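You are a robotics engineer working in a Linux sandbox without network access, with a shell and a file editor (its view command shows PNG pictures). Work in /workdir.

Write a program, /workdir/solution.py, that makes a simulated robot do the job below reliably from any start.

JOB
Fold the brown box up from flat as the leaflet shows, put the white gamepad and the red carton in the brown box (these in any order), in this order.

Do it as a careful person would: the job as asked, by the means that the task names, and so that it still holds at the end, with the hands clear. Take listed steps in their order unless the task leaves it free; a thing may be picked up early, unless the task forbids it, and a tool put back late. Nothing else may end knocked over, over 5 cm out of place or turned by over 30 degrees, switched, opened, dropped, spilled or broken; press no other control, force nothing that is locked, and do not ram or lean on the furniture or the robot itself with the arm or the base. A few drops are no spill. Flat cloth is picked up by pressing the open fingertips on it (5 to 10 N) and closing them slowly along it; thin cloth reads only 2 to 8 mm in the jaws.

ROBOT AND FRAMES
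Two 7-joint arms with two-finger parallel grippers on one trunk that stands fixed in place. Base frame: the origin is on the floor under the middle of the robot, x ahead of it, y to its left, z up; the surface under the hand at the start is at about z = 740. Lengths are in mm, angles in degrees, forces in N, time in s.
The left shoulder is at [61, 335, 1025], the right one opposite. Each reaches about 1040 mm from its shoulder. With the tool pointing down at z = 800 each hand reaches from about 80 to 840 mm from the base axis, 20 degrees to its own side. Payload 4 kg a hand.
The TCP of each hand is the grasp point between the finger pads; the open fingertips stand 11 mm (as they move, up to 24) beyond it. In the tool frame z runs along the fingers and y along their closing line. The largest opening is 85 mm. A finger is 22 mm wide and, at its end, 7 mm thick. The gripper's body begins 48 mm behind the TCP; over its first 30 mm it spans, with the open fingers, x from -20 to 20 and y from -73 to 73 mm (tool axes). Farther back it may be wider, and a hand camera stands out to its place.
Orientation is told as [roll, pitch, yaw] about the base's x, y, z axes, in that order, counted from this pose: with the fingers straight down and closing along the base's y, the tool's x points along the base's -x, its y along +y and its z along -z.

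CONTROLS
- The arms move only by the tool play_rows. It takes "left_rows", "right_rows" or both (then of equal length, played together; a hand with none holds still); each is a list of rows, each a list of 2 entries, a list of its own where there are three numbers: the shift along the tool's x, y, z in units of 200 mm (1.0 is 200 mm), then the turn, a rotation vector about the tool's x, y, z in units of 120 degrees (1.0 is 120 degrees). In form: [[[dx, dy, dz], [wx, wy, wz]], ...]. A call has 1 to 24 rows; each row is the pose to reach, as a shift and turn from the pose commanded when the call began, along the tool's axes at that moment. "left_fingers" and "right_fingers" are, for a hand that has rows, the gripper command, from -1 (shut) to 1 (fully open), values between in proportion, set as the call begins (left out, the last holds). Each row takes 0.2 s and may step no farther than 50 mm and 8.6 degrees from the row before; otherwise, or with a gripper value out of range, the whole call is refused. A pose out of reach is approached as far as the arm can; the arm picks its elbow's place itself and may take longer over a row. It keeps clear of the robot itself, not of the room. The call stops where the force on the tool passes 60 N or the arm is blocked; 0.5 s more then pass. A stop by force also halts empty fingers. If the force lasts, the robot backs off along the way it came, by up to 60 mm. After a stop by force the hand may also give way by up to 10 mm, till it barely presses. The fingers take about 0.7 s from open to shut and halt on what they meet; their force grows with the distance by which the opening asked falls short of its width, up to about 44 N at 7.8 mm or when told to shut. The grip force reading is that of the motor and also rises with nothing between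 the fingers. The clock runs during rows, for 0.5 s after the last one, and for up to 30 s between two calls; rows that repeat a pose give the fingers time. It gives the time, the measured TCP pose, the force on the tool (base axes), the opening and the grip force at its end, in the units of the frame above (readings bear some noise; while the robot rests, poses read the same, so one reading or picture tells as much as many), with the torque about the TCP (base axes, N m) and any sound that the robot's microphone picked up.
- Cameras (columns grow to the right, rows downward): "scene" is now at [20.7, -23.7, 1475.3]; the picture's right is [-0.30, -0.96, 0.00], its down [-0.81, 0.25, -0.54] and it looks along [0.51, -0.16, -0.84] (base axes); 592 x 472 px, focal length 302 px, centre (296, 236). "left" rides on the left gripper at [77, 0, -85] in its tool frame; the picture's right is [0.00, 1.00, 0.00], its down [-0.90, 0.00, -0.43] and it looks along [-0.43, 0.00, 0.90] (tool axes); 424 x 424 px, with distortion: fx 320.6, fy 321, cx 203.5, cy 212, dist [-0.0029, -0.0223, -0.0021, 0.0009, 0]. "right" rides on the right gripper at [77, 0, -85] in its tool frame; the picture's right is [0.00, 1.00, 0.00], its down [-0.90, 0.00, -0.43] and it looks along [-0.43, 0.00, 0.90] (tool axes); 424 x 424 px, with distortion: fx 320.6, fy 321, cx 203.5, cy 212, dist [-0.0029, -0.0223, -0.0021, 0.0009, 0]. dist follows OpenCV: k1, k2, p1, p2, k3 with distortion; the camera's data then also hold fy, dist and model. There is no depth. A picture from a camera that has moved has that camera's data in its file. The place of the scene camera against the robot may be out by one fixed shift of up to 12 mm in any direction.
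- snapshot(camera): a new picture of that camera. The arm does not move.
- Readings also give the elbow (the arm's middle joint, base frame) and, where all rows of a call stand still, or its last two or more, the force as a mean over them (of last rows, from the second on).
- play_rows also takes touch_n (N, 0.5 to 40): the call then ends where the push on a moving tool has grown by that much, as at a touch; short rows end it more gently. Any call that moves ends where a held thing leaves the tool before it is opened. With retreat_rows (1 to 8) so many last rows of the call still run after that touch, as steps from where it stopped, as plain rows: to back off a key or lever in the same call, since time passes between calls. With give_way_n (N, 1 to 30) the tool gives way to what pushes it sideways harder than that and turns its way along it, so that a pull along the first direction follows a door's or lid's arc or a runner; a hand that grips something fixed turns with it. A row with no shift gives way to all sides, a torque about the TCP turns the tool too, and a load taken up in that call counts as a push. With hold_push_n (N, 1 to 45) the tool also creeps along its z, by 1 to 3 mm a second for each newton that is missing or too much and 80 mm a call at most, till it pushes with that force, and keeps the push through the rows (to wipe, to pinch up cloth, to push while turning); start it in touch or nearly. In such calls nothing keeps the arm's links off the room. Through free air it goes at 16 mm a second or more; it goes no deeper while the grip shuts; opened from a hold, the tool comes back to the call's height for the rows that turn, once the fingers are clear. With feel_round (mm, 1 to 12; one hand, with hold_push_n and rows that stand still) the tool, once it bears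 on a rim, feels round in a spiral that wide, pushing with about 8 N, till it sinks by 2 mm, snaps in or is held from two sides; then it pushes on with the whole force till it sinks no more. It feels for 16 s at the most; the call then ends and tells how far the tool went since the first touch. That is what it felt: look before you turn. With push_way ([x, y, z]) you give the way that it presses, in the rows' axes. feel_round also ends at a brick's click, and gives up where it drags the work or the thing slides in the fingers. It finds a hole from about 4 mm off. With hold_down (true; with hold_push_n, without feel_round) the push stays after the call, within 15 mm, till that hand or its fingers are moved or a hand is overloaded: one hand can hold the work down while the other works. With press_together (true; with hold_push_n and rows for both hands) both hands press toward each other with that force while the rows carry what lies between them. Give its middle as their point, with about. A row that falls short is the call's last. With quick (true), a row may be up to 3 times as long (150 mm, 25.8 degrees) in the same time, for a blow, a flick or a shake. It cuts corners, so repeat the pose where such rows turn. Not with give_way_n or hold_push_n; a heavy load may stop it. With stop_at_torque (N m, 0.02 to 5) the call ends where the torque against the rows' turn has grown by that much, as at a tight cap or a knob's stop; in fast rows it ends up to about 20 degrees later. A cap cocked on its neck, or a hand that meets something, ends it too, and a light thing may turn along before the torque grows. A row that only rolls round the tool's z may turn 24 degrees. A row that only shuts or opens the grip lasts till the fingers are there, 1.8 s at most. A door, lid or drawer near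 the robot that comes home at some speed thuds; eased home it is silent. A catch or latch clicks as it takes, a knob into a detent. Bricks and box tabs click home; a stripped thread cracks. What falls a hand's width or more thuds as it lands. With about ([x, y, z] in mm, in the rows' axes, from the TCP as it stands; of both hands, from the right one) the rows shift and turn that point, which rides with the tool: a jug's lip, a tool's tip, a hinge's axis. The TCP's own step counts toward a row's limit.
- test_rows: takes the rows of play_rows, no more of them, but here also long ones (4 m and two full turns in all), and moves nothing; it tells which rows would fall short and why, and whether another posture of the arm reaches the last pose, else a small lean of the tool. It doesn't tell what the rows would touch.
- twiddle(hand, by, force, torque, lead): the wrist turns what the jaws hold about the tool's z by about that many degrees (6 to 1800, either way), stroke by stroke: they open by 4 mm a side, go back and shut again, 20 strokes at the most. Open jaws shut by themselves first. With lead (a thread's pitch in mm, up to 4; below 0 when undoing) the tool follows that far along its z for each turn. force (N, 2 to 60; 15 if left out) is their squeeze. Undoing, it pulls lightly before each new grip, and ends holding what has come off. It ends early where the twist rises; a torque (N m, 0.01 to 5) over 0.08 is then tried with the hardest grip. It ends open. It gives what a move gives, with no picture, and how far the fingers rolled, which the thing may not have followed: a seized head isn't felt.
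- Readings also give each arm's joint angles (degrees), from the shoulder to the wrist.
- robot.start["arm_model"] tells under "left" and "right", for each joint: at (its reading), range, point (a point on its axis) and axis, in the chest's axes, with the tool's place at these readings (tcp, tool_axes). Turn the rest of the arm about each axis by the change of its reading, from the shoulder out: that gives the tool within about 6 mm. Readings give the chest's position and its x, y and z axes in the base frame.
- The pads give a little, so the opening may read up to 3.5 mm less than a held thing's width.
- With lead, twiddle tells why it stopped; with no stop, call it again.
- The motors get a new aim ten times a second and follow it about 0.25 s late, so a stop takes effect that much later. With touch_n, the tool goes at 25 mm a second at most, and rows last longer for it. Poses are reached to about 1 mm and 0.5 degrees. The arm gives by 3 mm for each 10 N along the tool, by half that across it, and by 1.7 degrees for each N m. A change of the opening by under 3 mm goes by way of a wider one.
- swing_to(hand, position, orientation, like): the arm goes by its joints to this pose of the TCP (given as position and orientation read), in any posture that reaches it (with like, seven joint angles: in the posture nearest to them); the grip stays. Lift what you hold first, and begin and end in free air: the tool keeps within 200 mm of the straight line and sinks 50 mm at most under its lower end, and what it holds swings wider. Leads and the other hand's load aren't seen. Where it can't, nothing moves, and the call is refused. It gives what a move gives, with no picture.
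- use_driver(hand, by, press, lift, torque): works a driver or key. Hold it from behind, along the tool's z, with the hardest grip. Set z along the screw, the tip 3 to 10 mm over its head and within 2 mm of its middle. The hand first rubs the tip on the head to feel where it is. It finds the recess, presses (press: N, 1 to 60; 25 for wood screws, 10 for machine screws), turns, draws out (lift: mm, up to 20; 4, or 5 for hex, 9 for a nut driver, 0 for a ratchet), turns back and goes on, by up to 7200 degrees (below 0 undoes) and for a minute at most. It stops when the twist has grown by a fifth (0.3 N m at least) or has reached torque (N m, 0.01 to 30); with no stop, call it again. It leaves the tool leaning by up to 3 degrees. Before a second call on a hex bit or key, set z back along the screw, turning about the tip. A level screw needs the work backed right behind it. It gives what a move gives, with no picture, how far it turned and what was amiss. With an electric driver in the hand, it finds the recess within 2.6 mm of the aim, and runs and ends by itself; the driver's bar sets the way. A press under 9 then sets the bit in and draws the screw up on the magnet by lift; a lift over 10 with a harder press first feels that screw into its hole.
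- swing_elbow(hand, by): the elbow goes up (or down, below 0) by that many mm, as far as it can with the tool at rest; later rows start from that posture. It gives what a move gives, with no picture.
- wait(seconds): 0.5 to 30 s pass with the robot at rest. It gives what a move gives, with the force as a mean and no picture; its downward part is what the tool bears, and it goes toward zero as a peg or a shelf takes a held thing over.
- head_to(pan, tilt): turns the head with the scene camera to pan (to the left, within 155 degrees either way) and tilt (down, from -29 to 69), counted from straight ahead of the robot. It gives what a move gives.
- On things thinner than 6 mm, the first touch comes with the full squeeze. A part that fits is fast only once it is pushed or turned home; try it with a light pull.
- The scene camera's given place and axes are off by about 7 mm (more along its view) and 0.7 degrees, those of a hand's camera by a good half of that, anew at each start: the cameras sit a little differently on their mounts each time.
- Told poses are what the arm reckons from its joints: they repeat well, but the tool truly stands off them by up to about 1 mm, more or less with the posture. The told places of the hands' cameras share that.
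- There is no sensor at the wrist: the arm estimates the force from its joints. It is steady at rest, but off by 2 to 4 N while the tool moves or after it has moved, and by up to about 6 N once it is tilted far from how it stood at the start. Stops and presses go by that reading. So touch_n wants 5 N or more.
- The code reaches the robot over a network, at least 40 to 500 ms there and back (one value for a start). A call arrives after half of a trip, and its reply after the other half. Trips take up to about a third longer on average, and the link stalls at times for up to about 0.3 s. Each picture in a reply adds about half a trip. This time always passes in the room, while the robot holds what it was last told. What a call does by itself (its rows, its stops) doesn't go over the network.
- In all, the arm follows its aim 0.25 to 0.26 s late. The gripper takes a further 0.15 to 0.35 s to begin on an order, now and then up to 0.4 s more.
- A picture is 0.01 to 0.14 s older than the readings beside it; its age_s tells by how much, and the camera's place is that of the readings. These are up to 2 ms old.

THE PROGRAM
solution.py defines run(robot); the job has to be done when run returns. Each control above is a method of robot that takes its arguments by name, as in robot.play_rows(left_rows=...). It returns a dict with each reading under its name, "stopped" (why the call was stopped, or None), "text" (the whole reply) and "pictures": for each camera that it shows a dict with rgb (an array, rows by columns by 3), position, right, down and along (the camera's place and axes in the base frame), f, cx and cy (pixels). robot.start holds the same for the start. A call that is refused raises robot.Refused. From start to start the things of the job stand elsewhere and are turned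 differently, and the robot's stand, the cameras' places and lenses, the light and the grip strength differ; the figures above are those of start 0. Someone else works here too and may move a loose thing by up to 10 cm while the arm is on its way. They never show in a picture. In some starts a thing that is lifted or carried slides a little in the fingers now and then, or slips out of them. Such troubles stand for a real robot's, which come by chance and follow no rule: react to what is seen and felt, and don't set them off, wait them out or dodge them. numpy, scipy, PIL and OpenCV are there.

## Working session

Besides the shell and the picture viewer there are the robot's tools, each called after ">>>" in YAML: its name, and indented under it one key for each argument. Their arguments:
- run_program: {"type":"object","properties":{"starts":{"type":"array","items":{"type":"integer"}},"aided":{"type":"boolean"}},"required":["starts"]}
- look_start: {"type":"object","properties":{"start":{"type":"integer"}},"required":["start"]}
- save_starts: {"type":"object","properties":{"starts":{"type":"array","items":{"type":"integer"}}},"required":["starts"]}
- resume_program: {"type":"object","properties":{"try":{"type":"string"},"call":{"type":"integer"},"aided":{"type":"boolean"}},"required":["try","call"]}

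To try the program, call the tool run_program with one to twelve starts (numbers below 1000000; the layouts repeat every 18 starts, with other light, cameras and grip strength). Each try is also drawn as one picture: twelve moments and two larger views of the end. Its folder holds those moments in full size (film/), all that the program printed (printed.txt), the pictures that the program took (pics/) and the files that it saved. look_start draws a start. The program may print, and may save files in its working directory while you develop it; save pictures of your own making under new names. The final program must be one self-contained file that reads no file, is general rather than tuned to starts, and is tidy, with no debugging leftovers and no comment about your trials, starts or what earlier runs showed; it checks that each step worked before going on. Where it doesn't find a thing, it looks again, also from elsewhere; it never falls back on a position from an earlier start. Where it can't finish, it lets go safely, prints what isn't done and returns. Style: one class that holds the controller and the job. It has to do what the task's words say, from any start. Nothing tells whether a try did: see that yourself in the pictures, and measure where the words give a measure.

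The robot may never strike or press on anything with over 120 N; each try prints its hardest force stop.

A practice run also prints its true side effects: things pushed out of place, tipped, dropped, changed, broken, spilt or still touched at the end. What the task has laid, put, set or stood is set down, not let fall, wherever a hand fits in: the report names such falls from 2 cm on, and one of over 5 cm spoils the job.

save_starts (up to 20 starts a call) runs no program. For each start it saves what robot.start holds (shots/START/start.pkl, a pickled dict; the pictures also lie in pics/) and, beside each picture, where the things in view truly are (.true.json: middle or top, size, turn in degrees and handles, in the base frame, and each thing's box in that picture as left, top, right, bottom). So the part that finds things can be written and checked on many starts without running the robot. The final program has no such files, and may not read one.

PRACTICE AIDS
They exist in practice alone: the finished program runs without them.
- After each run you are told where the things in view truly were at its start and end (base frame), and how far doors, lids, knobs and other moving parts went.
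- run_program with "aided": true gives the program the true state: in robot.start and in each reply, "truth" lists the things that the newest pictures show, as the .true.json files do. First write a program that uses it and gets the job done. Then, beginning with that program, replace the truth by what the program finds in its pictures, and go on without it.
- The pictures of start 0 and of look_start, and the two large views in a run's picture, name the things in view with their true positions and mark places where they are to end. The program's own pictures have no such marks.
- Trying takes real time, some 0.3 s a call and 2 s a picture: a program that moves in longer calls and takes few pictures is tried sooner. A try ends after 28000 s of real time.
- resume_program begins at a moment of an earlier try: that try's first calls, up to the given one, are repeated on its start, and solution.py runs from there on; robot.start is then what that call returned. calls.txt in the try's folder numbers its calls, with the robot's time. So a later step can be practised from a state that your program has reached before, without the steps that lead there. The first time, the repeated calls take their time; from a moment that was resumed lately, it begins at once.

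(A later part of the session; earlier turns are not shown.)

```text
truly, at the start (base frame, mm): brown box middle [513.0, -55.0, 741.0], turned -94.0 degrees; white gamepad middle [534.0, -390.0, 752.0], turned -77.0 degrees; brown box inside top [517.0, -55.0, 743.0], turned -94.0 degrees; red carton middle [372.0, -284.0, 755.0], turned 61.0 degrees; brown box left front ear middle [427.0, 87.0, 741.0], turned to 0.0 degrees (shut 90.0, open 0.0); brown box left outer wall middle [524.0, 85.0, 741.0], turned to 0.0 degrees (shut 90.0, open 0.0); brown box left wall top middle [526.0, 120.0, 741.0], turned to 0.0 degrees (shut 90.0, open 0.0); brown box front wall middle [415.0, -48.0, 741.0], turned to 0.0 degrees (shut 90.0, open 0.0); brown box left inner wall middle [529.0, 154.0, 741.0], turned to 0.0 degrees (shut 90.0, open 0.0); brown box left back ear middle [620.0, 72.0, 741.0], turned to 0.0 degrees (shut 90.0, open 0.0); brown box right inner wall middle [498.0, -263.0, 741.0], turned to 0.0 degrees (shut 90.0, open 0.0); brown box back wall middle [611.0, -62.0, 741.0], turned to 0.0 degrees (shut 90.0, open 0.0); brown box right wall top middle [500.0, -229.0, 741.0], turned to 0.0 degrees (shut 90.0, open 0.0); brown box right outer wall middle [503.0, -194.0, 741.0], turned to 0.0 degrees (shut 90.0, open 0.0); red tube cap middle [405.0, 291.0, 750.0], turned 90.0 degrees; brown box right front ear middle [407.0, -182.0, 741.0], turned to 0.0 degrees (shut 90.0, open 0.0)
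truly, at the end (base frame, mm): brown box middle [516.0, -57.0, 741.0], turned -96.0 degrees; white gamepad middle [517.0, -37.0, 755.0], turned -96.0 degrees; brown box inside top [520.0, -57.0, 743.0], turned -96.0 degrees; red carton middle [508.0, -129.0, 758.0], turned -5.0 degrees; swab tube middle [405.0, 354.0, 780.0], turned -90.0 degrees; brown box right wall top middle [506.0, -161.0, 804.0], turned to 91.9 degrees (shut 90.0, open 0.0); red tube cap middle [405.0, 291.0, 750.0], turned 90.0 degrees; blue spray cap middle [405.0, 417.0, 753.0], turned 90.0 degrees; brown box right outer wall middle [505.0, -165.0, 773.0], turned to 89.6 degrees (shut 90.0, open 0.0); brown box right inner wall middle [506.0, -157.0, 773.0], turned to 87.4 degrees (shut 90.0, open 0.0); dusting brush middle [405.0, 480.0, 777.0], turned -90.0 degrees; brown box right back ear middle [544.0, -165.0, 773.0], turned to 89.6 degrees (shut 90.0, open 0.0); black tray middle [570.0, 425.0, 754.0], turned -90.0 degrees; pocket spray middle [405.0, 543.0, 783.0], turned -90.0 degrees; brown box left wall top middle [527.0, 48.0, 804.0], turned to 93.9 degrees (shut 90.0, open 0.0); brown box front wall middle [450.0, -50.0, 773.0], turned to 89.6 degrees (shut 90.0, open 0.0)
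truly, parts that move: brown box left front ear turns from 90 (shut) to 0 (open) degrees: 0 at the start, -41.4 to 164 on the way, 89.6 at the end; brown box left outer wall turns from 90 (shut) to 0 (open) degrees: 0 at the start, 0 to 90.5 on the way, 89.6 at the end; brown box left wall top turns from 90 (shut) to 0 (open) degrees: 0 at the start, 0 to 99.6 on the way, 93.9 at the end; brown box front wall turns from 90 (shut) to 0 (open) degrees: 0 at the start, 0 to 150.2 on the way, 89.6 at the end; brown box left inner wall turns from 90 (shut) to 0 (open) degrees: 0 at the start, -0.1 to 109.7 on the way, 85.4 at the end; brown box left back ear turns from 90 (shut) to 0 (open) degrees: 0 at the start, -26.9 to 157.4 on the way, 89.6 at the end; brown box right inner wall turns from 90 (shut) to 0 (open) degrees: 0 at the start, 0 to 110.2 on the way, 87.4 at the end; brown box back wall turns from 90 (shut) to 0 (open) degrees: 0 at the start, 0 to 146.1 on the way, 86.9 at the end
Done: the box is folded up and both things lie in it.

start 1015: the program ran to its end; ended at 632 s after 249 calls; force stops 0; side effects: none; picture: runs/045_start1015/film.png
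truly, at the start (base frame, mm): brown box middle [529.0, -48.0, 741.0], turned 88.0 degrees; white gamepad middle [458.0, -380.0, 752.0], turned 139.0 degrees; brown box inside top [525.0, -48.0, 743.0], turned 88.0 degrees; red carton middle [585.0, -379.0, 755.0], turned 45.0 degrees; brown box right back ear middle [437.0, 90.0, 741.0], turned to 0.0 degrees (shut 90.0, open 0.0); brown box back wall middle [431.0, -45.0, 741.0], turned to 0.0 degrees (shut 90.0, open 0.0); brown box right outer wall middle [534.0, 91.0, 741.0], turned to 0.0 degrees (shut 90.0, open 0.0); brown box left inner wall middle [520.0, -257.0, 741.0], turned to 0.0 degrees (shut 90.0, open 0.0); brown box right wall top middle [536.0, 126.0, 741.0], turned to 0.0 degrees (shut 90.0, open 0.0); brown box left wall top middle [522.0, -223.0, 741.0], turned to 0.0 degrees (shut 90.0, open 0.0); brown box right inner wall middle [537.0, 161.0, 741.0], turned to 0.0 degrees (shut 90.0, open 0.0); brown box left back ear middle [427.0, -179.0, 741.0], turned to 0.0 degrees (shut 90.0, open 0.0); brown box left outer wall middle [523.0, -188.0, 741.0], turned to 0.0 degrees (shut 90.0, open 0.0); red tube cap middle [405.0, 291.0, 750.0], turned 90.0 degrees; brown box left front ear middle [620.0, -187.0, 741.0], turned to 0.0 degrees (shut 90.0, open 0.0); brown box right front ear middle [631.0, 83.0, 741.0], turned to 0.0 degrees (shut 90.0, open 0.0)
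truly, at the end (base frame, mm): brown box middle [532.0, -49.0, 741.0], turned 89.0 degrees; white gamepad middle [531.0, -26.0, 755.0], turned 88.0 degrees; brown box inside top [528.0, -49.0, 743.0], turned 89.0 degrees; red carton middle [527.0, -121.0, 758.0], turned -2.0 degrees; swab tube middle [405.0, 354.0, 780.0], turned -90.0 degrees; red tube cap middle [405.0, 291.0, 750.0], turned 90.0 degrees; brown box left wall top middle [530.0, -154.0, 804.0], turned to 92.9 degrees (shut 90.0, open 0.0); blue spray cap middle [405.0, 417.0, 753.0], turned 90.0 degrees; brown box left back ear middle [493.0, -153.0, 772.0], turned to 89.6 degrees (shut 90.0, open 0.0); dusting brush middle [405.0, 480.0, 777.0], turned -90.0 degrees; brown box left outer wall middle [530.0, -157.0, 773.0], turned to 89.6 degrees (shut 90.0, open 0.0); brown box left inner wall middle [530.0, -150.0, 773.0], turned to 86.5 degrees (shut 90.0, open 0.0); black tray middle [570.0, 425.0, 754.0], turned -90.0 degrees; pocket spray middle [405.0, 543.0, 783.0], turned -90.0 degrees; brown box right wall top middle [535.0, 56.0, 804.0], turned to 92.0 degrees (shut 90.0, open 0.0); brown box back wall middle [466.0, -47.0, 773.0], turned to 89.9 degrees (shut 90.0, open 0.0)
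truly, parts that move: brown box right back ear turns from 90 (shut) to 0 (open) degrees: 0 at the start, -44.2 to 162.2 on the way, 89.6 at the end; brown box back wall turns from 90 (shut) to 0 (open) degrees: 0 at the start, 0 to 150.9 on the way, 89.9 at the end; brown box right outer wall turns from 90 (shut) to 0 (open) degrees: 0 at the start, 0 to 90.5 on the way, 89.6 at the end; brown box left inner wall turns from 90 (shut) to 0 (open) degrees: 0 at the start, -0.1 to 110.6 on the way, 86.5 at the end; brown box right wall top turns from 90 (shut) to 0 (open) degrees: 0 at the start, 0 to 99 on the way, 92 at the end; brown box left wall top turns from 90 (shut) to 0 (open) degrees: 0 at the start, 0 to 99.1 on the way, 92.9 at the end; brown box right inner wall turns from 90 (shut) to 0 (open) degrees: 0 at the start, 0 to 111 on the way, 87.4 at the end; brown box left back ear turns from 90 (shut) to 0 (open) degrees: 0 at the start, -44.2 to 166.3 on the way, 89.6 at the end
Done: the box is folded up and both things lie in it.

start 1016: the program ran to its end; ended at 588 s after 236 calls; force stops 0; side effects: none; picture: runs/045_start1016/film.png
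truly, at the start (base frame, mm): brown box middle [415.0, 8.0, 741.0], turned -83.0 degrees; white gamepad middle [442.0, -353.0, 752.0], turned -59.0 degrees; brown box inside top [418.0, 9.0, 743.0], turned -83.0 degrees; red carton middle [545.0, -376.0, 755.0], turned -76.0 degrees; brown box back wall middle [512.0, 20.0, 741.0], turned to 0.0 degrees (shut 90.0, open 0.0); brown box left back ear middle [494.0, 154.0, 741.0], turned to 0.0 degrees (shut 90.0, open 0.0); brown box left outer wall middle [398.0, 147.0, 741.0], turned to 0.0 degrees (shut 90.0, open 0.0); brown box right inner wall middle [440.0, -199.0, 741.0], turned to 0.0 degrees (shut 90.0, open 0.0); brown box left wall top middle [393.0, 182.0, 741.0], turned to 0.0 degrees (shut 90.0, open 0.0); card box leaflet middle [745.0, -104.0, 873.0], turned -101.0 degrees; brown box left inner wall middle [389.0, 216.0, 741.0], turned to 0.0 degrees (shut 90.0, open 0.0); brown box right back ear middle [527.0, -114.0, 741.0], turned to 0.0 degrees (shut 90.0, open 0.0); brown box right wall top middle [436.0, -165.0, 741.0], turned to 0.0 degrees (shut 90.0, open 0.0); brown box front wall middle [317.0, -3.0, 741.0], turned to 0.0 degrees (shut 90.0, open 0.0); brown box right outer wall middle [431.0, -131.0, 741.0], turned to 0.0 degrees (shut 90.0, open 0.0); brown box left front ear middle [302.0, 131.0, 741.0], turned to 0.0 degrees (shut 90.0, open 0.0)
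truly, at the end (base frame, mm): brown box middle [414.0, 7.0, 741.0], turned -83.0 degrees; white gamepad middle [411.0, 27.0, 755.0], turned -83.0 degrees; brown box inside top [418.0, 8.0, 743.0], turned -83.0 degrees; red carton middle [423.0, -64.0, 758.0], turned 7.0 degrees; swab tube middle [305.0, 354.0, 780.0], turned -90.0 degrees; black tray middle [470.0, 425.0, 754.0], turned -90.0 degrees; brown box left wall top middle [401.0, 112.0, 804.0], turned to 93.0 degrees (shut 90.0, open 0.0); brown box right wall top middle [428.0, -97.0, 804.0], turned to 92.8 degrees (shut 90.0, open 0.0); red tube cap middle [305.0, 291.0, 750.0], turned 90.0 degrees; brown box left outer wall middle [401.0, 115.0, 773.0], turned to 89.6 degrees (shut 90.0, open 0.0); blue spray cap middle [305.0, 417.0, 753.0], turned 90.0 degrees; brown box left inner wall middle [402.0, 108.0, 773.0], turned to 86.4 degrees (shut 90.0, open 0.0); brown box right outer wall middle [428.0, -100.0, 773.0], turned to 89.6 degrees (shut 90.0, open 0.0); dusting brush middle [305.0, 480.0, 777.0], turned -90.0 degrees; brown box right inner wall middle [427.0, -93.0, 773.0], turned to 86.5 degrees (shut 90.0, open 0.0); care kit leaflet middle [719.0, 415.0, 873.0], turned -90.0 degrees
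truly, parts that move: brown box back wall turns from 90 (shut) to 0 (open) degrees: 0 at the start, 0 to 147.2 on the way, 87.7 at the end; brown box left back ear turns from 90 (shut) to 0 (open) degrees: 0 at the start, -28.4 to 159.1 on the way, 89.6 at the end; brown box left outer wall turns from 90 (shut) to 0 (open) degrees: 0 at the start, 0 to 90.4 on the way, 89.6 at the end; brown box right inner wall turns from 90 (shut) to 0 (open) degrees: 0 at the start, 0 to 110.5 on the way, 86.5 at the end; brown box left wall top turns from 90 (shut) to 0 (open) degrees: 0 at the start, 0 to 99.7 on the way, 93 at the end; brown box left inner wall turns from 90 (shut) to 0 (open) degrees: 0 at the start, 0 to 111.4 on the way, 86.4 at the end; brown box right back ear turns from 90 (shut) to 0 (open) degrees: 0 at the start, -28.4 to 158.6 on the way, 89.6 at the end; brown box right wall top turns from 90 (shut) to 0 (open) degrees: 0 at the start, 0 to 99.2 on the way, 92.8 at the end
Done: the box is folded up and both things lie in it.

start 1017: the program ran to its end; ended at 605 s after 249 calls; force stops 0; side effects: none; picture: runs/045_start1017/film.png
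truly, at the start (base frame, mm): brown box middle [637.0, -93.0, 741.0], turned 107.0 degrees; white gamepad middle [572.0, -384.0, 752.0], turned -7.0 degrees; brown box inside top [633.0, -95.0, 743.0], turned 107.0 degrees; red carton middle [711.0, -429.0, 755.0], turned -27.0 degrees; pocket spray middle [505.0, 493.0, 783.0], turned -90.0 degrees; dusting brush middle [505.0, 430.0, 777.0], turned -90.0 degrees; blue spray cap middle [505.0, 367.0, 753.0], turned 90.0 degrees; swab tube middle [505.0, 304.0, 780.0], turned -90.0 degrees; black tray middle [670.0, 375.0, 754.0], turned -90.0 degrees; brown box left back ear middle [585.0, -251.0, 741.0], turned to 0.0 degrees (shut 90.0, open 0.0); red tube cap middle [505.0, 241.0, 750.0], turned 90.0 degrees; brown box left inner wall middle [700.0, -293.0, 741.0], turned to 0.0 degrees (shut 90.0, open 0.0); brown box left wall top middle [690.0, -260.0, 741.0], turned to 0.0 degrees (shut 90.0, open 0.0); brown box left outer wall middle [679.0, -227.0, 741.0], turned to 0.0 degrees (shut 90.0, open 0.0); brown box back wall middle [543.0, -123.0, 741.0], turned to 0.0 degrees (shut 90.0, open 0.0)
truly, at the end (base frame, mm): brown box middle [642.0, -93.0, 741.0], turned 109.0 degrees; white gamepad middle [634.0, -74.0, 755.0], turned -70.0 degrees; brown box inside top [639.0, -94.0, 743.0], turned 109.0 degrees; red carton middle [664.0, -160.0, 758.0], turned 20.0 degrees; swab tube middle [505.0, 304.0, 780.0], turned -90.0 degrees; blue spray cap middle [505.0, 367.0, 753.0], turned 90.0 degrees; dusting brush middle [505.0, 430.0, 777.0], turned -90.0 degrees; red tube cap middle [505.0, 241.0, 750.0], turned 90.0 degrees; pocket spray middle [505.0, 493.0, 783.0], turned -90.0 degrees; brown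 box left back ear middle [642.0, -204.0, 772.0], turned to 89.6 degrees (shut 90.0, open 0.0); brown box left wall top middle [677.0, -192.0, 805.0], turned to 89.2 degrees (shut 90.0, open 0.0); brown box back wall middle [579.0, -115.0, 773.0], turned to 89.7 degrees (shut 90.0, open 0.0); black tray middle [670.0, 375.0, 754.0], turned -90.0 degrees; brown box left inner wall middle [676.0, -188.0, 774.0], turned to 90.1 degrees (shut 90.0, open 0.0); brown box right wall top middle [608.0, 7.0, 805.0], turned to 88.6 degrees (shut 90.0, open 0.0); brown box right outer wall middle [606.0, 10.0, 773.0], turned to 89.5 degrees (shut 90.0, open 0.0)
truly, parts that move: brown box left back ear turns from 90 (shut) to 0 (open) degrees: 0 at the start, -42.5 to 162.3 on the way, 89.6 at the end; brown box left inner wall turns from 90 (shut) to 0 (open) degrees: 0 at the start, -0.1 to 110 on the way, 90.1 at the end; brown box left wall top turns from 90 (shut) to 0 (open) degrees: 0 at the start, -0.1 to 98.6 on the way, 89.2 at the end; brown box left outer wall turns from 90 (shut) to 0 (open) degrees: 0 at the start, 0 to 90.5 on the way, 89.5 at the end; brown box back wall turns from 90 (shut) to 0 (open) degrees: 0 at the start, 0 to 150.5 on the way, 89.7 at the end; brown box right inner wall turns from 90 (shut) to 0 (open) degrees: 0 at the start, 0 to 110.2 on the way, 90.8 at the end; brown box right wall top turns from 90 (shut) to 0 (open) degrees: 0 at the start, -0.1 to 98.8 on the way, 88.6 at the end; brown box right back ear turns from 90 (shut) to 0 (open) degrees: 0 at the start, -42.5 to 161.3 on the way, 89.6 at the end
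Done: the box is folded up and both things lie in it.

start 1018: the program ran to its end; ended at 617 s after 242 calls; force stops 0; side effects: none; picture: runs/045_start1018/film.png
truly, at the start (base frame, mm): brown box middle [415.0, -93.0, 741.0], turned -98.0 degrees; white gamepad middle [368.0, -397.0, 752.0], turned 67.0 degrees; brown box inside top [419.0, -93.0, 743.0], turned -98.0 degrees; red carton middle [564.0, -289.0, 755.0], turned -141.0 degrees; brown box left front ear middle [338.0, 55.0, 741.0], turned to 0.0 degrees (shut 90.0, open 0.0); brown box left outer wall middle [435.0, 46.0, 741.0], turned to 0.0 degrees (shut 90.0, open 0.0); brown box front wall middle [318.0, -79.0, 741.0], turned to 0.0 degrees (shut 90.0, open 0.0); brown box left wall top middle [440.0, 80.0, 741.0], turned to 0.0 degrees (shut 90.0, open 0.0); brown box left inner wall middle [445.0, 114.0, 741.0], turned to 0.0 degrees (shut 90.0, open 0.0); brown box left back ear middle [530.0, 27.0, 741.0], turned to 0.0 degrees (shut 90.0, open 0.0); brown box back wall middle [512.0, -107.0, 741.0], turned to 0.0 degrees (shut 90.0, open 0.0); brown box right front ear middle [300.0, -212.0, 741.0], turned to 0.0 degrees (shut 90.0, open 0.0); brown box right outer wall middle [395.0, -231.0, 741.0], turned to 0.0 degrees (shut 90.0, open 0.0); brown box right inner wall middle [385.0, -300.0, 741.0], turned to 0.0 degrees (shut 90.0, open 0.0); red tube cap middle [305.0, 241.0, 750.0], turned 90.0 degrees; brown box right wall top middle [390.0, -266.0, 741.0], turned to 0.0 degrees (shut 90.0, open 0.0)
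truly, at the end (base frame, mm): brown box middle [417.0, -95.0, 741.0], turned -99.0 degrees; white gamepad middle [419.0, -75.0, 755.0], turned 81.0 degrees; brown box inside top [421.0, -96.0, 743.0], turned -99.0 degrees; red carton middle [403.0, -166.0, 758.0], turned 171.0 degrees; brown box right wall top middle [400.0, -199.0, 804.0], turned to 93.6 degrees (shut 90.0, open 0.0); brown box right back ear middle [438.0, -205.0, 773.0], turned to 89.6 degrees (shut 90.0, open 0.0); brown box right outer wall middle [400.0, -202.0, 773.0], turned to 89.6 degrees (shut 90.0, open 0.0); black tray middle [470.0, 375.0, 754.0], turned -90.0 degrees; brown box right inner wall middle [401.0, -195.0, 773.0], turned to 85.8 degrees (shut 90.0, open 0.0); swab tube middle [305.0, 304.0, 780.0], turned -90.0 degrees; blue spray cap middle [305.0, 367.0, 753.0], turned 90.0 degrees; dusting brush middle [305.0, 430.0, 777.0], turned -90.0 degrees; red tube cap middle [305.0, 241.0, 750.0], turned 90.0 degrees; brown box back wall middle [484.0, -106.0, 773.0], turned to 87.4 degrees (shut 90.0, open 0.0); pocket spray middle [305.0, 493.0, 783.0], turned -90.0 degrees; care kit leaflet middle [719.0, 365.0, 873.0], turned -90.0 degrees
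truly, parts that move: brown box left front ear turns from 90 (shut) to 0 (open) degrees: 0 at the start, -43.7 to 161.1 on the way, 89.6 at the end; brown box left outer wall turns from 90 (shut) to 0 (open) degrees: 0 at the start, 0 to 90.4 on the way, 89.6 at the end; brown box front wall turns from 90 (shut) to 0 (open) degrees: 0 at the start, 0 to 150.8 on the way, 89.8 at the end; brown box left wall top turns from 90 (shut) to 0 (open) degrees: 0 at the start, 0 to 98.4 on the way, 93.1 at the end; brown box left inner wall turns from 90 (shut) to 0 (open) degrees: 0 at the start, 0 to 110.8 on the way, 86.2 at the end; brown box left back ear turns from 90 (shut) to 0 (open) degrees: 0 at the start, -27.9 to 159.2 on the way, 89.6 at the end; brown box back wall turns from 90 (shut) to 0 (open) degrees: 0 at the start, 0 to 147 on the way, 87.4 at the end; brown box right front ear turns from 90 (shut) to 0 (open) degrees: 0 at the start, -43.7 to 162.3 on the way, 89.6 at the end
Done: the box is folded up and both things lie in it.

start 1019: the program ran to its end; ended at 689 s after 300 calls; force stops 0; side effects: none; picture: runs/045_start1019/film.png
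truly, at the start (base frame, mm): brown box middle [614.0, -88.0, 741.0], turned -100.0 degrees; white gamepad middle [493.0, -480.0, 752.0], turned 165.0 degrees; brown box inside top [618.0, -89.0, 743.0], turned -100.0 degrees; red carton middle [623.0, -443.0, 755.0], turned -127.0 degrees; pocket spray middle [455.0, 443.0, 783.0], turned -90.0 degrees; dusting brush middle [455.0, 380.0, 777.0], turned -90.0 degrees; brown box right inner wall middle [576.0, -294.0, 741.0], turned to 0.0 degrees (shut 90.0, open 0.0); blue spray cap middle [455.0, 317.0, 753.0], turned 90.0 degrees; brown box right wall top middle [582.0, -260.0, 741.0], turned to 0.0 degrees (shut 90.0, open 0.0); brown box right front ear middle [495.0, -203.0, 741.0], turned to 0.0 degrees (shut 90.0, open 0.0); swab tube middle [455.0, 254.0, 780.0], turned -90.0 degrees; brown box right outer wall middle [589.0, -226.0, 741.0], turned to 0.0 degrees (shut 90.0, open 0.0); black tray middle [620.0, 325.0, 754.0], turned -90.0 degrees; brown box right back ear middle [685.0, -238.0, 741.0], turned to 0.0 degrees (shut 90.0, open 0.0); red tube cap middle [455.0, 191.0, 750.0], turned 90.0 degrees; brown box front wall middle [518.0, -70.0, 741.0], turned to 0.0 degrees (shut 90.0, open 0.0)
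truly, at the end (base frame, mm): brown box middle [612.0, -88.0, 741.0], turned -99.0 degrees; white gamepad middle [614.0, -65.0, 755.0], turned 80.0 degrees; brown box inside top [616.0, -89.0, 743.0], turned -99.0 degrees; red carton middle [600.0, -159.0, 758.0], turned 171.0 degrees; swab tube middle [455.0, 254.0, 780.0], turned -90.0 degrees; dusting brush middle [455.0, 380.0, 777.0], turned -90.0 degrees; blue spray cap middle [455.0, 317.0, 753.0], turned 90.0 degrees; pocket spray middle [455.0, 443.0, 783.0], turned -90.0 degrees; brown box right wall top middle [595.0, -192.0, 804.0], turned to 93.4 degrees (shut 90.0, open 0.0); red tube cap middle [455.0, 191.0, 750.0], turned 90.0 degrees; brown box right outer wall middle [594.0, -195.0, 773.0], turned to 89.6 degrees (shut 90.0, open 0.0); brown box right inner wall middle [595.0, -188.0, 773.0], turned to 85.9 degrees (shut 90.0, open 0.0); black tray middle [620.0, 325.0, 754.0], turned -90.0 degrees; brown box front wall middle [546.0, -77.0, 773.0], turned to 88.9 degrees (shut 90.0, open 0.0); brown box back wall middle [679.0, -99.0, 773.0], turned to 86.6 degrees (shut 90.0, open 0.0); brown box left wall top middle [629.0, 16.0, 805.0], turned to 86.7 degrees (shut 90.0, open 0.0)
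truly, parts that move: brown box right inner wall turns from 90 (shut) to 0 (open) degrees: 0 at the start, 0 to 109.6 on the way, 85.9 at the end; brown box right wall top turns from 90 (shut) to 0 (open) degrees: 0 at the start, 0 to 99.2 on the way, 93.4 at the end; brown box right front ear turns from 90 (shut) to 0 (open) degrees: 0 at the start, -37.9 to 161.6 on the way, 89.6 at the end; brown box right outer wall turns from 90 (shut) to 0 (open) degrees: 0 at the start, 0 to 90.4 on the way, 89.6 at the end; brown box right back ear turns from 90 (shut) to 0 (open) degrees: 0 at the start, -25.6 to 160 on the way, 89.6 at the end; brown box front wall turns from 90 (shut) to 0 (open) degrees: 0 at the start, 0 to 149.3 on the way, 88.9 at the end; brown box left front ear turns from 90 (shut) to 0 (open) degrees: 0 at the start, -37.9 to 160.1 on the way, 89.6 at the end; brown box left inner wall turns from 90 (shut) to 0 (open) degrees: 0 at the start, 0 to 110.8 on the way, 92.6 at the end
Done: the box is folded up and both things lie in it.
```

```bash
cd /workdir && cmp solution.py dev/v045/solution.py && echo same && ls runs | tail -15 && ls runs/045_start1019
```

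```text
same
044_start93
044_start94
044_start96
045_start1008
045_start1009
045_start1010
045_start1011
045_start1012
045_start1013
045_start1014
045_start1015
045_start1016
045_start1017
045_start1018
045_start1019
calls.txt
film
film.png
pics
printed.txt
solution.py
```

```bash
cd /workdir && sed -n 1,520p solution.py
```

```text
"""Fold the flat brown box up, then put the white gamepad and the red carton into it.

Box frame: the origin is on the table under the middle of the base, x runs across the box (away
from the robot) and y along it (to the left). A side is +1 or -1: sx picks a long wall, sy picks
an end of the box, and also the hand on that side (+1 is the left one).

Each long wall has an ear at either end. Each end is an outer wall, a narrow strip and an inner
wall: it rises, rolls over the two ears and locks with its tabs in the base.

An aim is a hand's pose as six numbers: the place of the shut fingertips, the heading of the hand
camera (degrees from straight ahead) and the level part of the unit vector from tips to wrist.
"""
import math

import cv2
import numpy as np
from scipy.optimize import least_squares
from scipy.spatial.transform import Rotation

LEFT, RIGHT = SIDES = (1, -1)
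HANDS = {LEFT: "left", RIGHT: "right"}
CORNERS = ((1, 1), (1, -1), (-1, -1), (-1, 1))
UP = np.array([0, 0, 1.0, 0, 0, 0])

TABLE = 740.0
TIP = 24.2                  # shut fingertips beyond the TCP
PAD_X, PAD_Y = 11.0, 7.0    # half width and thickness of a fingertip

CARD = 2.5
HINGE_Z = 1.3
HALF_X, HALF_Y = 66.5, 108.3    # hinges of the long walls and of the ends
EAR_Y = 104.8                   # hinges of the ears
ROOM_Y = 100.0                  # half the inside length of the finished box
WALL, OUTER, STRIP, INNER = 61.5, 63.0, 6.7, 58.5
EAR = ((2.5, 0), (2.5, 57.7), (6, 61.2), (43.5, 61.2), (56, 37.2), (59, 0))    # (up, out from the hinge)

GAMEPAD, CARTON = "white gamepad", "red carton"
SIZES = {GAMEPAD: (125.0, 52.0, 21.0), CARTON: (60.0, 34.0, 31.0)}


# -------------------------------------------------------------------- geometry

def cos(degrees):
    return math.cos(math.radians(degrees))


def sin(degrees):
    return math.sin(math.radians(degrees))


def turn(degrees):
    """Rotation about the vertical."""
    return np.array([[cos(degrees), -sin(degrees), 0], [sin(degrees), cos(degrees), 0], [0, 0, 1]])


def wrap(degrees, period=360.0):
    return (degrees + period / 2) % period - period / 2


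def tilt(lean):
    """The least rotation that takes the vertical to the unit vector with this level part."""
    size = math.hypot(*lean)
    scale = math.asin(size) / size if size > 1e-9 else 1.0
    return Rotation.from_rotvec([-lean[1] * scale, lean[0] * scale, 0]).as_matrix()


def tool_pose(aim):
    """TCP position and tool axes of an aim."""
    axes = tilt(aim[4:]) @ turn(aim[3]) @ np.diag([1.0, -1.0, -1.0])
    return aim[:3] - TIP * axes[:, 2], axes


def joint_angles(arm, place, axes, ideal):
    """Joint angles near the ideal ones with which an arm's tool has this pose (in the chest's frame)."""
    points, (low, high) = np.array(arm["point"]), np.transpose(arm["range"])

    def misses(angles):
        turns = Rotation.from_rotvec(arm["axis"] * (angles - arm["at"])[:, None], degrees=True).as_matrix()
        tcp, frame = arm["tcp"], np.transpose(arm["tool_axes"])
        for point, rotation in zip(points[::-1], turns[::-1]):
            tcp, frame = point + rotation @ (tcp - point), rotation @ frame
        return np.r_[tcp - place, 300 * (frame - axes).ravel(), (angles - ideal) * [0, 0, 0.03, 0, 0.01, 0, 0]]

    low, high = low + 2, high - 2
    return least_squares(misses, np.clip(ideal, low, high), bounds=(low, high), max_nfev=40).x


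def shortfall(width):
    """How far the fingertips at this opening stay behind the shut ones."""
    return TIP + 33 - math.sqrt(57.5 ** 2 - (width / 2 - 5.5) ** 2)


def to_base(thing, points):
    """Points in the frame of a thing (x, y, yaw) that lies on the table, in the base frame."""
    return np.asarray(points, float) @ turn(thing["yaw"]).T + [thing["x"], thing["y"], TABLE]


def to_thing(thing, point):
    """A point of the base frame in a thing's frame."""
    return (np.asarray(point[:3], float) - [thing["x"], thing["y"], TABLE]) @ turn(thing["yaw"])


def moved(one, other):
    """About how far (mm) two poses of a thing are apart."""
    return math.hypot(one["x"] - other["x"], one["y"] - other["y"]) + abs(wrap(one["yaw"] - other["yaw"], 180))


def wall_point(sx, angle, up, y, inward=0.0):
    """A point on a long wall, or off its inner face, in the box frame."""
    return (sx * (HALF_X + up * cos(angle) + (HINGE_Z - inward) * sin(angle)), y,
            HINGE_Z + up * sin(angle) + (HINGE_Z + inward) * cos(angle))


def ear_outline(sx, sy, wall, angle):
    """The corners of an ear in the box frame."""
    return [wall_point(sx, wall, up, sy * (EAR_Y + out * cos(angle)), out * sin(angle)) for up, out in EAR]


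def end_point(rise, roll, along, off=0.0):
    """(distance from the box's middle, height) of a point on an end's inner wall, or off its back."""
    return (HALF_Y + OUTER * cos(rise) + STRIP * cos(rise + roll / 2)
            + along * cos(rise + roll) + off * sin(rise + roll),
            HINGE_Z + OUTER * sin(rise) + STRIP * sin(rise + roll / 2)
            + along * sin(rise + roll) - off * cos(rise + roll))


def box_panels(box):
    """The panels of the box, folded as far as its angles say, as polygons in the base frame."""
    panels = [[(sx * HALF_X, sy * HALF_Y, CARD) for sx, sy in CORNERS]]
    for sx in SIDES:
        wall = box["wall", sx]
        panels.append([wall_point(sx, wall, WALL * (top > 0), sy * (EAR_Y + HINGE_Z)) for top, sy in CORNERS])
        panels += [ear_outline(sx, sy, wall, box["ear", sx, sy]) for sy in SIDES]
    for sy in SIDES:
        rise, roll = box["rise", sy], box["roll", sy]
        foot, top = (HALF_Y, HINGE_Z), end_point(rise, 0, -STRIP)
        bend, edge = end_point(rise, roll, 0), end_point(rise, roll, INNER)
        for lines in (((foot, HALF_X), (top, HALF_X)), ((top, 62.5), (bend, 62.5)), ((bend, 62.5), (edge, 60.0))):
            panels.append([(sx * half, sy * (u + HINGE_Z * sin(rise)), z + HINGE_Z)
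                           for line, sx in CORNERS for (u, z), half in [lines[line > 0]]])
    return [to_base(box, panel) for panel in panels]


def block_panels(thing):
    """The top and the sides of a block-shaped thing."""
    length, breadth, height = thing["size"]
    foot = to_base(thing, [(sx * length / 2, sy * breadth / 2, 0) for sx, sy in CORNERS])
    top = foot + [0, 0, height]
    return [top] + [np.array([foot[k - 1], foot[k], top[k], top[k - 1]]) for k in range(4)]


# ---------------------------------------------------------------------- vision

def remounted(picture, mount):
    """The picture with its camera shifted (mm) and turned (degrees) along its own axes."""
    axes = np.array([picture["right"], picture["down"], picture["along"]])
    return dict(picture, eye=picture["position"] + np.asarray(mount[:3]) @ axes,
                axes=Rotation.from_rotvec(mount[3:], degrees=True).as_matrix() @ axes)


def project(picture, points):
    """The pixels at which points of the base frame are seen."""
    seen = (points - picture["eye"]) @ picture["axes"].T
    depth = np.maximum(seen[..., 2], 20.0)
    x, y = seen[..., 0] / depth, seen[..., 1] / depth
    k1, k2, p1, p2, k3 = picture.get("dist", np.zeros(5))
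    r = np.minimum(x * x + y * y, 1.5)
    gain = 1 + r * (k1 + r * (k2 + r * k3))
    x, y = x * gain + 2 * p1 * x * y + p2 * (r + 2 * x * x), y * gain + p1 * (r + 2 * y * y) + 2 * p2 * x * y
    return np.stack([picture["cx"] + picture["f"] * x, picture["cy"] + picture.get("fy", picture["f"]) * y], -1)


def sample(image, pixels):
    return cv2.remap(image, pixels.astype(np.float32), None, cv2.INTER_LINEAR)


def colour_maps(rgb):
    """Colours against the grey of the room; how brown and how red (0 to 1) each pixel is; where it is lit."""
    rgb = cv2.GaussianBlur(np.float32(rgb), (0, 0), 0.7) + 8
    light, warmth = rgb.mean(axis=2), np.log(rgb[..., 0] / rgb[..., 2])
    bright = light >= 0.55 * np.percentile(light, 90)
    colours = rgb / np.median(rgb[bright & (abs(warmth - np.percentile(warmth[bright], 10)) < 0.15)], axis=0)
    red, green, blue = np.moveaxis(np.log(colours), 2, 0)
    redness = np.clip((red - green - np.maximum(green - blue, 0) - 0.06) / 0.35, 0, 1)
    brownness = np.clip((red - blue - 0.06) / 0.36, 0, 1) * (1 - redness)
    return {"colours": colours, "brown": brownness, "lit": np.float32(colours.mean(axis=2) > 0.45),
            "red": cv2.morphologyEx(redness, cv2.MORPH_CLOSE, np.ones((9, 9)))}


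def gamepad_face(scale):
    """The gamepad from above, with its cross, label and buttons, at so many mm a pixel."""
    x, y = np.meshgrid(np.arange(-66, 66.1, scale), np.arange(-30, 30.1, scale))

    def patch(at_x, at_y, half_x, half_y, radius=0.0):
        off = np.hypot(np.maximum(abs(x - at_x) - half_x, 0), np.maximum(abs(y - at_y) - half_y, 0))
        return off <= radius

    face = np.full(x.shape + (3,), 0.85, np.float32)
    face[patch(0, 0, 41, 6, 19)] = 1.3
    face[patch(-35, 0, 12, 4) | patch(-35, 0, 4, 12)] = 0.3
    face[patch(-2.5, -10, 6, 2)] = 0.8
    face[patch(0, 11, 14.5, 5)] = 0.55, 0.9, 0.65
    face[patch(24.5, -7.5, 0, 0, 5)] = 0.35, 0.75, 0.8
    face[patch(37, 0, 0, 0, 5)] = 1.25, 0.7, 0.35
    face[patch(49, 7.5, 0, 0, 5)] = 0.65, 0.4, 0.85
    return cv2.GaussianBlur(face, (0, 0), 0.8)


def carton_face(scale):
    """The red of the carton from above."""
    x, y = np.meshgrid(np.arange(-48, 48.1, scale), np.arange(-36, 36.1, scale))
    return cv2.GaussianBlur(np.float32((abs(x) <= 32) & (abs(y) <= 20)), (0, 0), 2 / scale)


def blank_face(box, scale):
    """The brown of the box from above."""
    face = np.zeros((2 * int(260 / scale) + 1, 2 * int(150 / scale) + 1), np.float32)
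    for panel in box_panels({**box, "x": 0, "y": 0, "yaw": 0}):
        cv2.fillPoly(face, [np.int32(np.round(panel[:, :2] / scale) + np.array(face.shape[::-1]) // 2)], 1.0)
    return face


def match(picture, layer, face, scale, around, span, yaws):
    """Where a level face is best seen within span of a point (x, y, z): a pose with its score."""
    rows, columns = (scale * np.arange(-count, count + 1) for count in np.array(face.shape[:2]) // 2 + span // scale)
    grid = np.dstack([*np.meshgrid(columns, rows), np.zeros((len(rows), len(columns)))])
    floor = (0.35 * face.std()) ** 2 * face.size
    best = {"score": -1.0}
    for yaw in yaws:
        view = sample(picture[layer], project(picture, grid @ turn(yaw).T + around))
        product = cv2.matchTemplate(view, face, cv2.TM_CCOEFF)
        scores = cv2.matchTemplate(view, face, cv2.TM_CCOEFF_NORMED) * np.clip(product / floor / 3, 0, 1)
        _, score, _, (column, row) = cv2.minMaxLoc(scores)
        if score > best["score"]:
            x, y, _ = turn(yaw) @ grid[row + face.shape[0] // 2, column + face.shape[1] // 2] + around
            best = {"x": x, "y": y, "yaw": float(yaw), "score": score}
    return best


def silhouette(picture, panels):
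    """The mask of the pixels that these panels cover."""
    mask = np.zeros(picture["lit"].shape, np.uint8)
    pixels = np.int32(8 * project(picture, np.vstack(panels)))
    for polygon in np.split(pixels, np.cumsum([len(panel) for panel in panels])[:-1]):
        cv2.fillPoly(mask, [polygon], 1, shift=3)
    return mask


def rough_box(picture, box, choices):
    """The pose, and the angles among the choices, with which the box best covers the brown in a picture."""
    evidence = np.where(picture["brown"] > 0.6, 1, -picture["lit"]).astype(np.int8)

    def cover(guess):
        return int(evidence[silhouette(picture, box_panels(guess)) > 0].sum())

    def better(guess, others, margin):
        best = max(others, key=cover)
        return best if cover(best) > cover(guess) + margin else guess

    def refold(guess):
        for name, angles in choices.items():
            guess = better(guess, [{**guess, name: angle} for angle in angles], 250)
        return guess

    def shift(guess):
        for step in (32, 16, 8, 4):
            last = None
            while guess is not last:
                last = guess
                guess = better(guess, [{**guess, name: guess[name] + sign * size} for sign in SIDES
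                                       for name, size in (("x", step), ("y", step), ("yaw", step / 2))], 20)
        return guess

    return max(shift(refold(shift(box))), refold(shift(refold(box))), key=cover)


def find_edges(picture, layer, panels, reach):
    """Looks for the colour's edge across the panels' outline.

    Returns the points that found it (as blends of the panels' corners), their normals, the edge's
    pixels, and the number of points at which the outline should have been in view."""
    corners, blends, ways = np.vstack(panels), [], []
    for ring in np.split(np.eye(len(corners)), np.cumsum([len(panel) for panel in panels])[:-1]):
        for start, end in zip(ring, np.roll(ring, 1, axis=0)):
            length = np.linalg.norm((end - start) @ corners)
            for along in np.arange(4, length - 3, 5):
                blends.append(start + (end - start) * along / length)
                ways.append((end - start) / length)
    blends = np.array(blends)
    pixels = project(picture, blends @ corners)
    normals = (project(picture, (blends + ways) @ corners) - pixels) @ [[0, 1], [-1, 0]]
    normals /= np.linalg.norm(normals, axis=1, keepdims=True) + 1e-9

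    def across(image, offsets):
        return sample(image, pixels[:, None] + normals[:, None] * np.asarray(offsets)[..., None])

    mask = silhouette(picture, panels)
    normals[across(mask, [2.5])[:, 0] > 0] *= -1
    on_outline = (across(mask, [-2.5, 2.5, 5, 8]) == [1, 0, 0, 0]).all(axis=1)
    offsets = np.arange(-reach, reach + 0.1, 0.25)
    steps = sum(across(picture[layer], offsets - k) - across(picture[layer], offsets + k) for k in (0.7, 1.5, 2.5)) / 3
    found = offsets[np.argmax(steps - 0.1 * abs(offsets) / reach, axis=1)][:, None]
    in_view = on_outline & (across(picture["lit"], [4, 7]).min(axis=1) > 0.5)
    good = in_view & (steps.max(axis=1) > 0.25) & (across(picture["lit"], found + [3, 5]).min(axis=1) > 0.5)
    return blends[good], normals[good], (pixels + found * normals)[good], int(in_view.sum())


def fit_outline(pictures, layer, model, values, spread):
    """Fits the values named in spread, so that model(values) has the outline seen in pictures(values).

    The result's score is the share of the outline that lies on an edge."""
    names, scales = list(spread), np.array(list(spread.values()))
    prior = np.array([values[name] for name in names])

    def unpack(change):
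        return {**values, **dict(zip(names, prior + change * scales))}

    def misses(change, edges):
        guess = unpack(change)
        corners = np.vstack(model(guess))
        return np.concatenate([((project(picture, blends @ corners) - targets) * normals).sum(axis=1)
                               for picture, (blends, normals, targets, _) in zip(pictures(guess), edges)] + [change])

    change = np.zeros(len(names))
    for reach in (12, 6, 4):
        guess = unpack(change)
        edges = [find_edges(picture, layer, model(guess), reach) for picture in pictures(guess)]
        change = least_squares(misses, change, args=(edges,), loss="cauchy", f_scale=reach / 4, max_nfev=20).x
    hits = np.sum(abs(misses(change, edges)[:-len(names)]) < 2)
    return {**unpack(change), "score": hits / max(sum(edge[3] for edge in edges), 20)}


def ear_angle(picture, box, sx, sy):
    """The angle at which the flutes in the upper edge of a standing ear are seen."""
    def flutes(angle):
        _, _, _, _, outer, root = to_base(box, ear_outline(sx, sy, box["wall", sx], angle))
        line = root + np.linspace(0.2, 1.0, 21)[:, None] * (outer - root)
        aside = np.cross(outer - root, [0, 0, 1]) / np.linalg.norm(outer - root)
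        lines = line + np.arange(-3, 4)[:, None, None] * aside
        light = np.log(sample(picture["colours"][..., 0], project(picture, lines)) + 0.05)
        return np.median(abs(light[:, 2:] - light[:, :-2]), axis=1).mean()

    return float(max(range(-45, 160, 3), key=flutes))


def spot(picture, name, around, span):
    """The pose of the gamepad or the carton, if it is seen lying within span of a place."""
    length, breadth, height = SIZES[name]
    layer, face, turns = ("colours", gamepad_face, 360) if name == GAMEPAD else ("red", carton_face, 180)
    top = TABLE + height + 1
    rough = match(picture, layer, face(3), 3, (around["x"], around["y"], top), span, range(0, turns, 10))
    if rough["score"] < 0.5:
        return None
    if name == GAMEPAD:
        fine = match(picture, layer, face(1), 1, (rough["x"], rough["y"], top), 8, rough["yaw"] + np.arange(-8, 9))
        fine["size"] = SIZES[name]
    else:
        lying, on_end = {**rough, "size": SIZES[name]}, {**rough, "size": (breadth, height, length)}
        fine = max((fit_outline(lambda _: [picture], layer, block_panels, guess, {"x": 10, "y": 10, "yaw": 10})
                    for guess in (lying, {**lying, "yaw": rough["yaw"] + 90}, on_end)), key=lambda fit: fit["score"])
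    return fine if rough["score"] + fine["score"] > 1.15 else None


class BoxJob:
    """The controller and the job. A step that can't be done raises RuntimeError."""

    def __init__(self, robot):
        self.robot = robot
        self.reading = robot.start
        self.arms = {side: robot.start["arm_model"][hand] for side, hand in HANDS.items()}
        self.chest = np.array(robot.start["chest position"], float)
        self.shoulder = {side: self.chest + self.arms[side]["point"][1] for side in SIDES}
        self.aim = {side: self.measured(side) for side in SIDES}
        self.mounts = {camera: np.zeros(6) for camera in ("scene", "left", "right")}
        self.views = {}         # each hand's last picture of the box
        self.holder = None      # the hand that holds the box down
        self.stance = None      # where and how it does so
        self.carried = None     # the aim at which the thing in the right hand was picked up
        self.clicks = 0
        self.folded = False
        self.packed = {}        # the things last seen in the box
        self.box = {(part, side): 0.0 for part in ("wall", "rise", "roll") for side in SIDES}
        self.box.update({("ear", sx, sy): 0.0 for sx, sy in CORNERS})

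    # ------------------------------------------------------------------ moving

    def call(self, control, **arguments):
        """Uses one of the robot's controls; returns why it was stopped, if it was."""
        self.reading = {**self.reading, **getattr(self.robot, control)(**arguments)}
        self.clicks += self.reading["text"].count("click")
        return self.reading["stopped"]

    def read(self, side, name):
        return np.array(self.reading[f"{HANDS[side]}_{name}"], float)

    def measured(self, side):
        """The aim at which a hand is read to stand."""
        axes = Rotation.from_euler("xyz", self.read(side, "orientation"), degrees=True).as_matrix()
        axes = axes @ np.diag([-1.0, 1.0, -1.0])
        lean = -axes[:2, 2]
        ahead = tilt(lean).T @ axes[:, 0]
        tips = self.read(side, "position") + TIP * axes[:, 2]
        heading = self.bearing(side, tips) - side * self.read(side, "joint angles")[6]
        return np.r_[tips, heading + wrap(math.degrees(math.atan2(ahead[1], ahead[0])) - heading), lean]

    def bearing(self, side, point):
        """The direction in which a point lies from a shoulder."""
        return math.degrees(math.atan2(point[1] - self.shoulder[side][1], point[0] - self.shoulder[side][0]))

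    def tips(self, side):
        """Where a hand's shut fingertips are, in the box frame."""
        return to_thing(self.box, self.measured(side))

    def play(self, side, aims, width=None, step=40.0, **options):
        """Moves a hand through aims in straight lines; returns why it was stopped, if it was."""
        path = [self.aim[side]]
        for aim in aims:
            change = aim - path[-1]
            angle = abs(change[3]) / (2 if options.get("quick") else 1) + 65 * np.linalg.norm(change[4:])
            count = max(1, math.ceil(max(np.linalg.norm(change[:3]) / step, angle / 8)))
            path += [aim - change * (1 - k / count) for k in range(1, count + 1)]
        if width is not None:
            options[f"{HANDS[side]}_fingers"] = float(np.clip(width / 42.5 - 1, -1, 1))
        for first in range(1, len(path), 24):
            part = path[first:first + 24]
            origin, axes = tool_pose(self.aim[side])
            options[f"{HANDS[side]}_rows"] = [
                [(axes.T @ (place - origin) / 200).tolist(),
                 (Rotation.from_matrix(axes.T @ frame).as_rotvec(degrees=True) / 120).tolist()]
                for place, frame in map(tool_pose, part)]
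            if self.call("play_rows", **options):
                self.aim[side] = self.measured(side)
                return self.reading["stopped"]
            self.aim[side] = part[-1]
        return None

    def swing(self, side, aim):
        """Goes to an aim by the joints, ending with the elbow up: long rows would let it stray out sideways."""
        place, axes = tool_pose(aim)
        bearing = self.bearing(side, aim)
        like = joint_angles(self.arms[side], place - self.chest, axes,
                            [-side * bearing, 30, 12, 90, 0, 60, side * (bearing - aim[3])])
        orientation = Rotation.from_matrix(axes @ np.diag([-1.0, 1.0, -1.0])).as_euler("xyz", degrees=True)
        try:
            stopped = self.call("swing_to", hand=HANDS[side], position=place.tolist(),
                                orientation=orientation.tolist(), like=like.tolist())
        except self.robot.Refused:
            return False
        self.aim[side] = self.measured(side) if stopped else aim
        return not stopped

    def settle(self, side, aim):
        """Makes good what a hand stands off its aim, unless something is in its way."""
        for _ in range(3):
            error = self.measured(side) - aim
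            if np.linalg.norm(error[:3]) < 3 and abs(error[3]) < 1.5 and np.linalg.norm(error[4:]) < 0.03:
                return True
            self.aim[side] = self.measured(side)
            if np.linalg.norm(self.read(side, "contact_force")) > 10 or self.play(side, [aim, aim]):
                break
        return False

    def travel(self, side, aim, width=None, clear=140.0):
        """Goes up to a clear height over the table, across, and down to an aim in free air."""
        up, over = (self.raised(side, end, TABLE + clear) for end in (self.aim[side], aim))
        path = [up, over, over, aim, aim]
        if np.linalg.norm((over - up)[:3]) + 3 * abs(over[3] - up[3]) > 90:
            if (width is not None or self.aim[side][2] < up[2]) and self.play(side, [up], width, quick=True):
                return False
            aside = self.reach(side, over[:3] + [0, side * 40, 60], over[3], over[4:])
            if not (self.swing(side, over) or self.swing(side, aside)):
                return False
            path = [] if np.allclose(self.aim[side], aim) else [over, aim, aim]
        return not self.play(side, path, width, quick=True) and self.settle(side, aim)

    def raised(self, side, aim, height):
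        """An aim, taken up to at least this height."""
        return aim if aim[2] >= height else self.reach(side, (aim[0], aim[1], height), aim[3], aim[4:])

    def reach(self, side, tips, heading, lean=(0.0, 0.0)):
        """An aim, leant as far as it takes to keep the wrist in easy reach and not far out to the side."""
        hand, shoulder, tips = 334.0, self.shoulder[side], np.asarray(tips, float)
        wrist = tips[:2] + hand * np.asarray(lean)
        wrist[1] = side * min(side * wrist[1], max(side * shoulder[1], side * tips[1] - 20))
        for _ in range(2):
            rise = tips[2] + math.sqrt(max(hand ** 2 - np.sum((wrist - tips[:2]) ** 2), 0)) - shoulder[2]
            out = wrist - shoulder[:2]
            span = np.linalg.norm(out)
            wanted = np.clip(math.hypot(span, rise), 280.0, 718.0)
            wrist = shoulder[:2] + out / span * math.sqrt(wanted ** 2 - rise ** 2)
        if np.linalg.norm(wrist - tips[:2]) > 0.8 * hand:
            raise RuntimeError("it is out of reach")
        return np.r_[tips, heading, (wrist - tips[:2]) / hand]

    def at(self, side, point, heading=0.0, lean=(0.0, 0.0)):
        """An aim given in the box frame."""
        yaw = self.box["yaw"]
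        return self.reach(side, to_base(self.box, point), yaw + heading, turn(yaw)[:2, :2] @ lean)

    def pushing(self, side, aim, force):
        """The aim at which a hand, held at the given one, pushes with a force (box frame): the arm is springy."""
        span = np.linalg.norm(aim[:2] - self.shoulder[side][:2]) / 1000
        softness = np.array([[1.25 - 0.93 * span, 0, 0.45 * span], [0, 1.67 * span, 0], [0.45 * span, 0, 1.18 * span]])
        bearing = self.bearing(side, aim)
        return aim + np.r_[turn(bearing) @ softness @ turn(self.box["yaw"] - bearing) @ force, 0, 0, 0]

    def inward(self, side, sx, points):
        """A heading (box frame) that keeps the camera over the box while the tips pass these points."""
        if sx < 0:
            return 0.0
        bearings = [self.bearing(side, point) - self.box["yaw"] for point in to_base(self.box, points)]
        left, right = min(180.0, min(bearings) + 166), max(-180.0, max(bearings) - 166)
        own, other = (left, right) if side == LEFT else (right, left)
        return own if 180 - abs(own) < 3 * (180 - abs(other)) else other

    def take_posture(self, side):
        """Brings a hand over the table, with its camera to the front."""
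        aims = (np.array([x, side * y, TABLE + 260, 0, 0, 0], float) for x, y in ((450, 220), (400, 280), (500, 160)))
        if not any(self.swing(side, aim) and self.settle(side, aim) for aim in aims):
            raise RuntimeError(f"the {HANDS[side]} arm can't take up its working posture")
```

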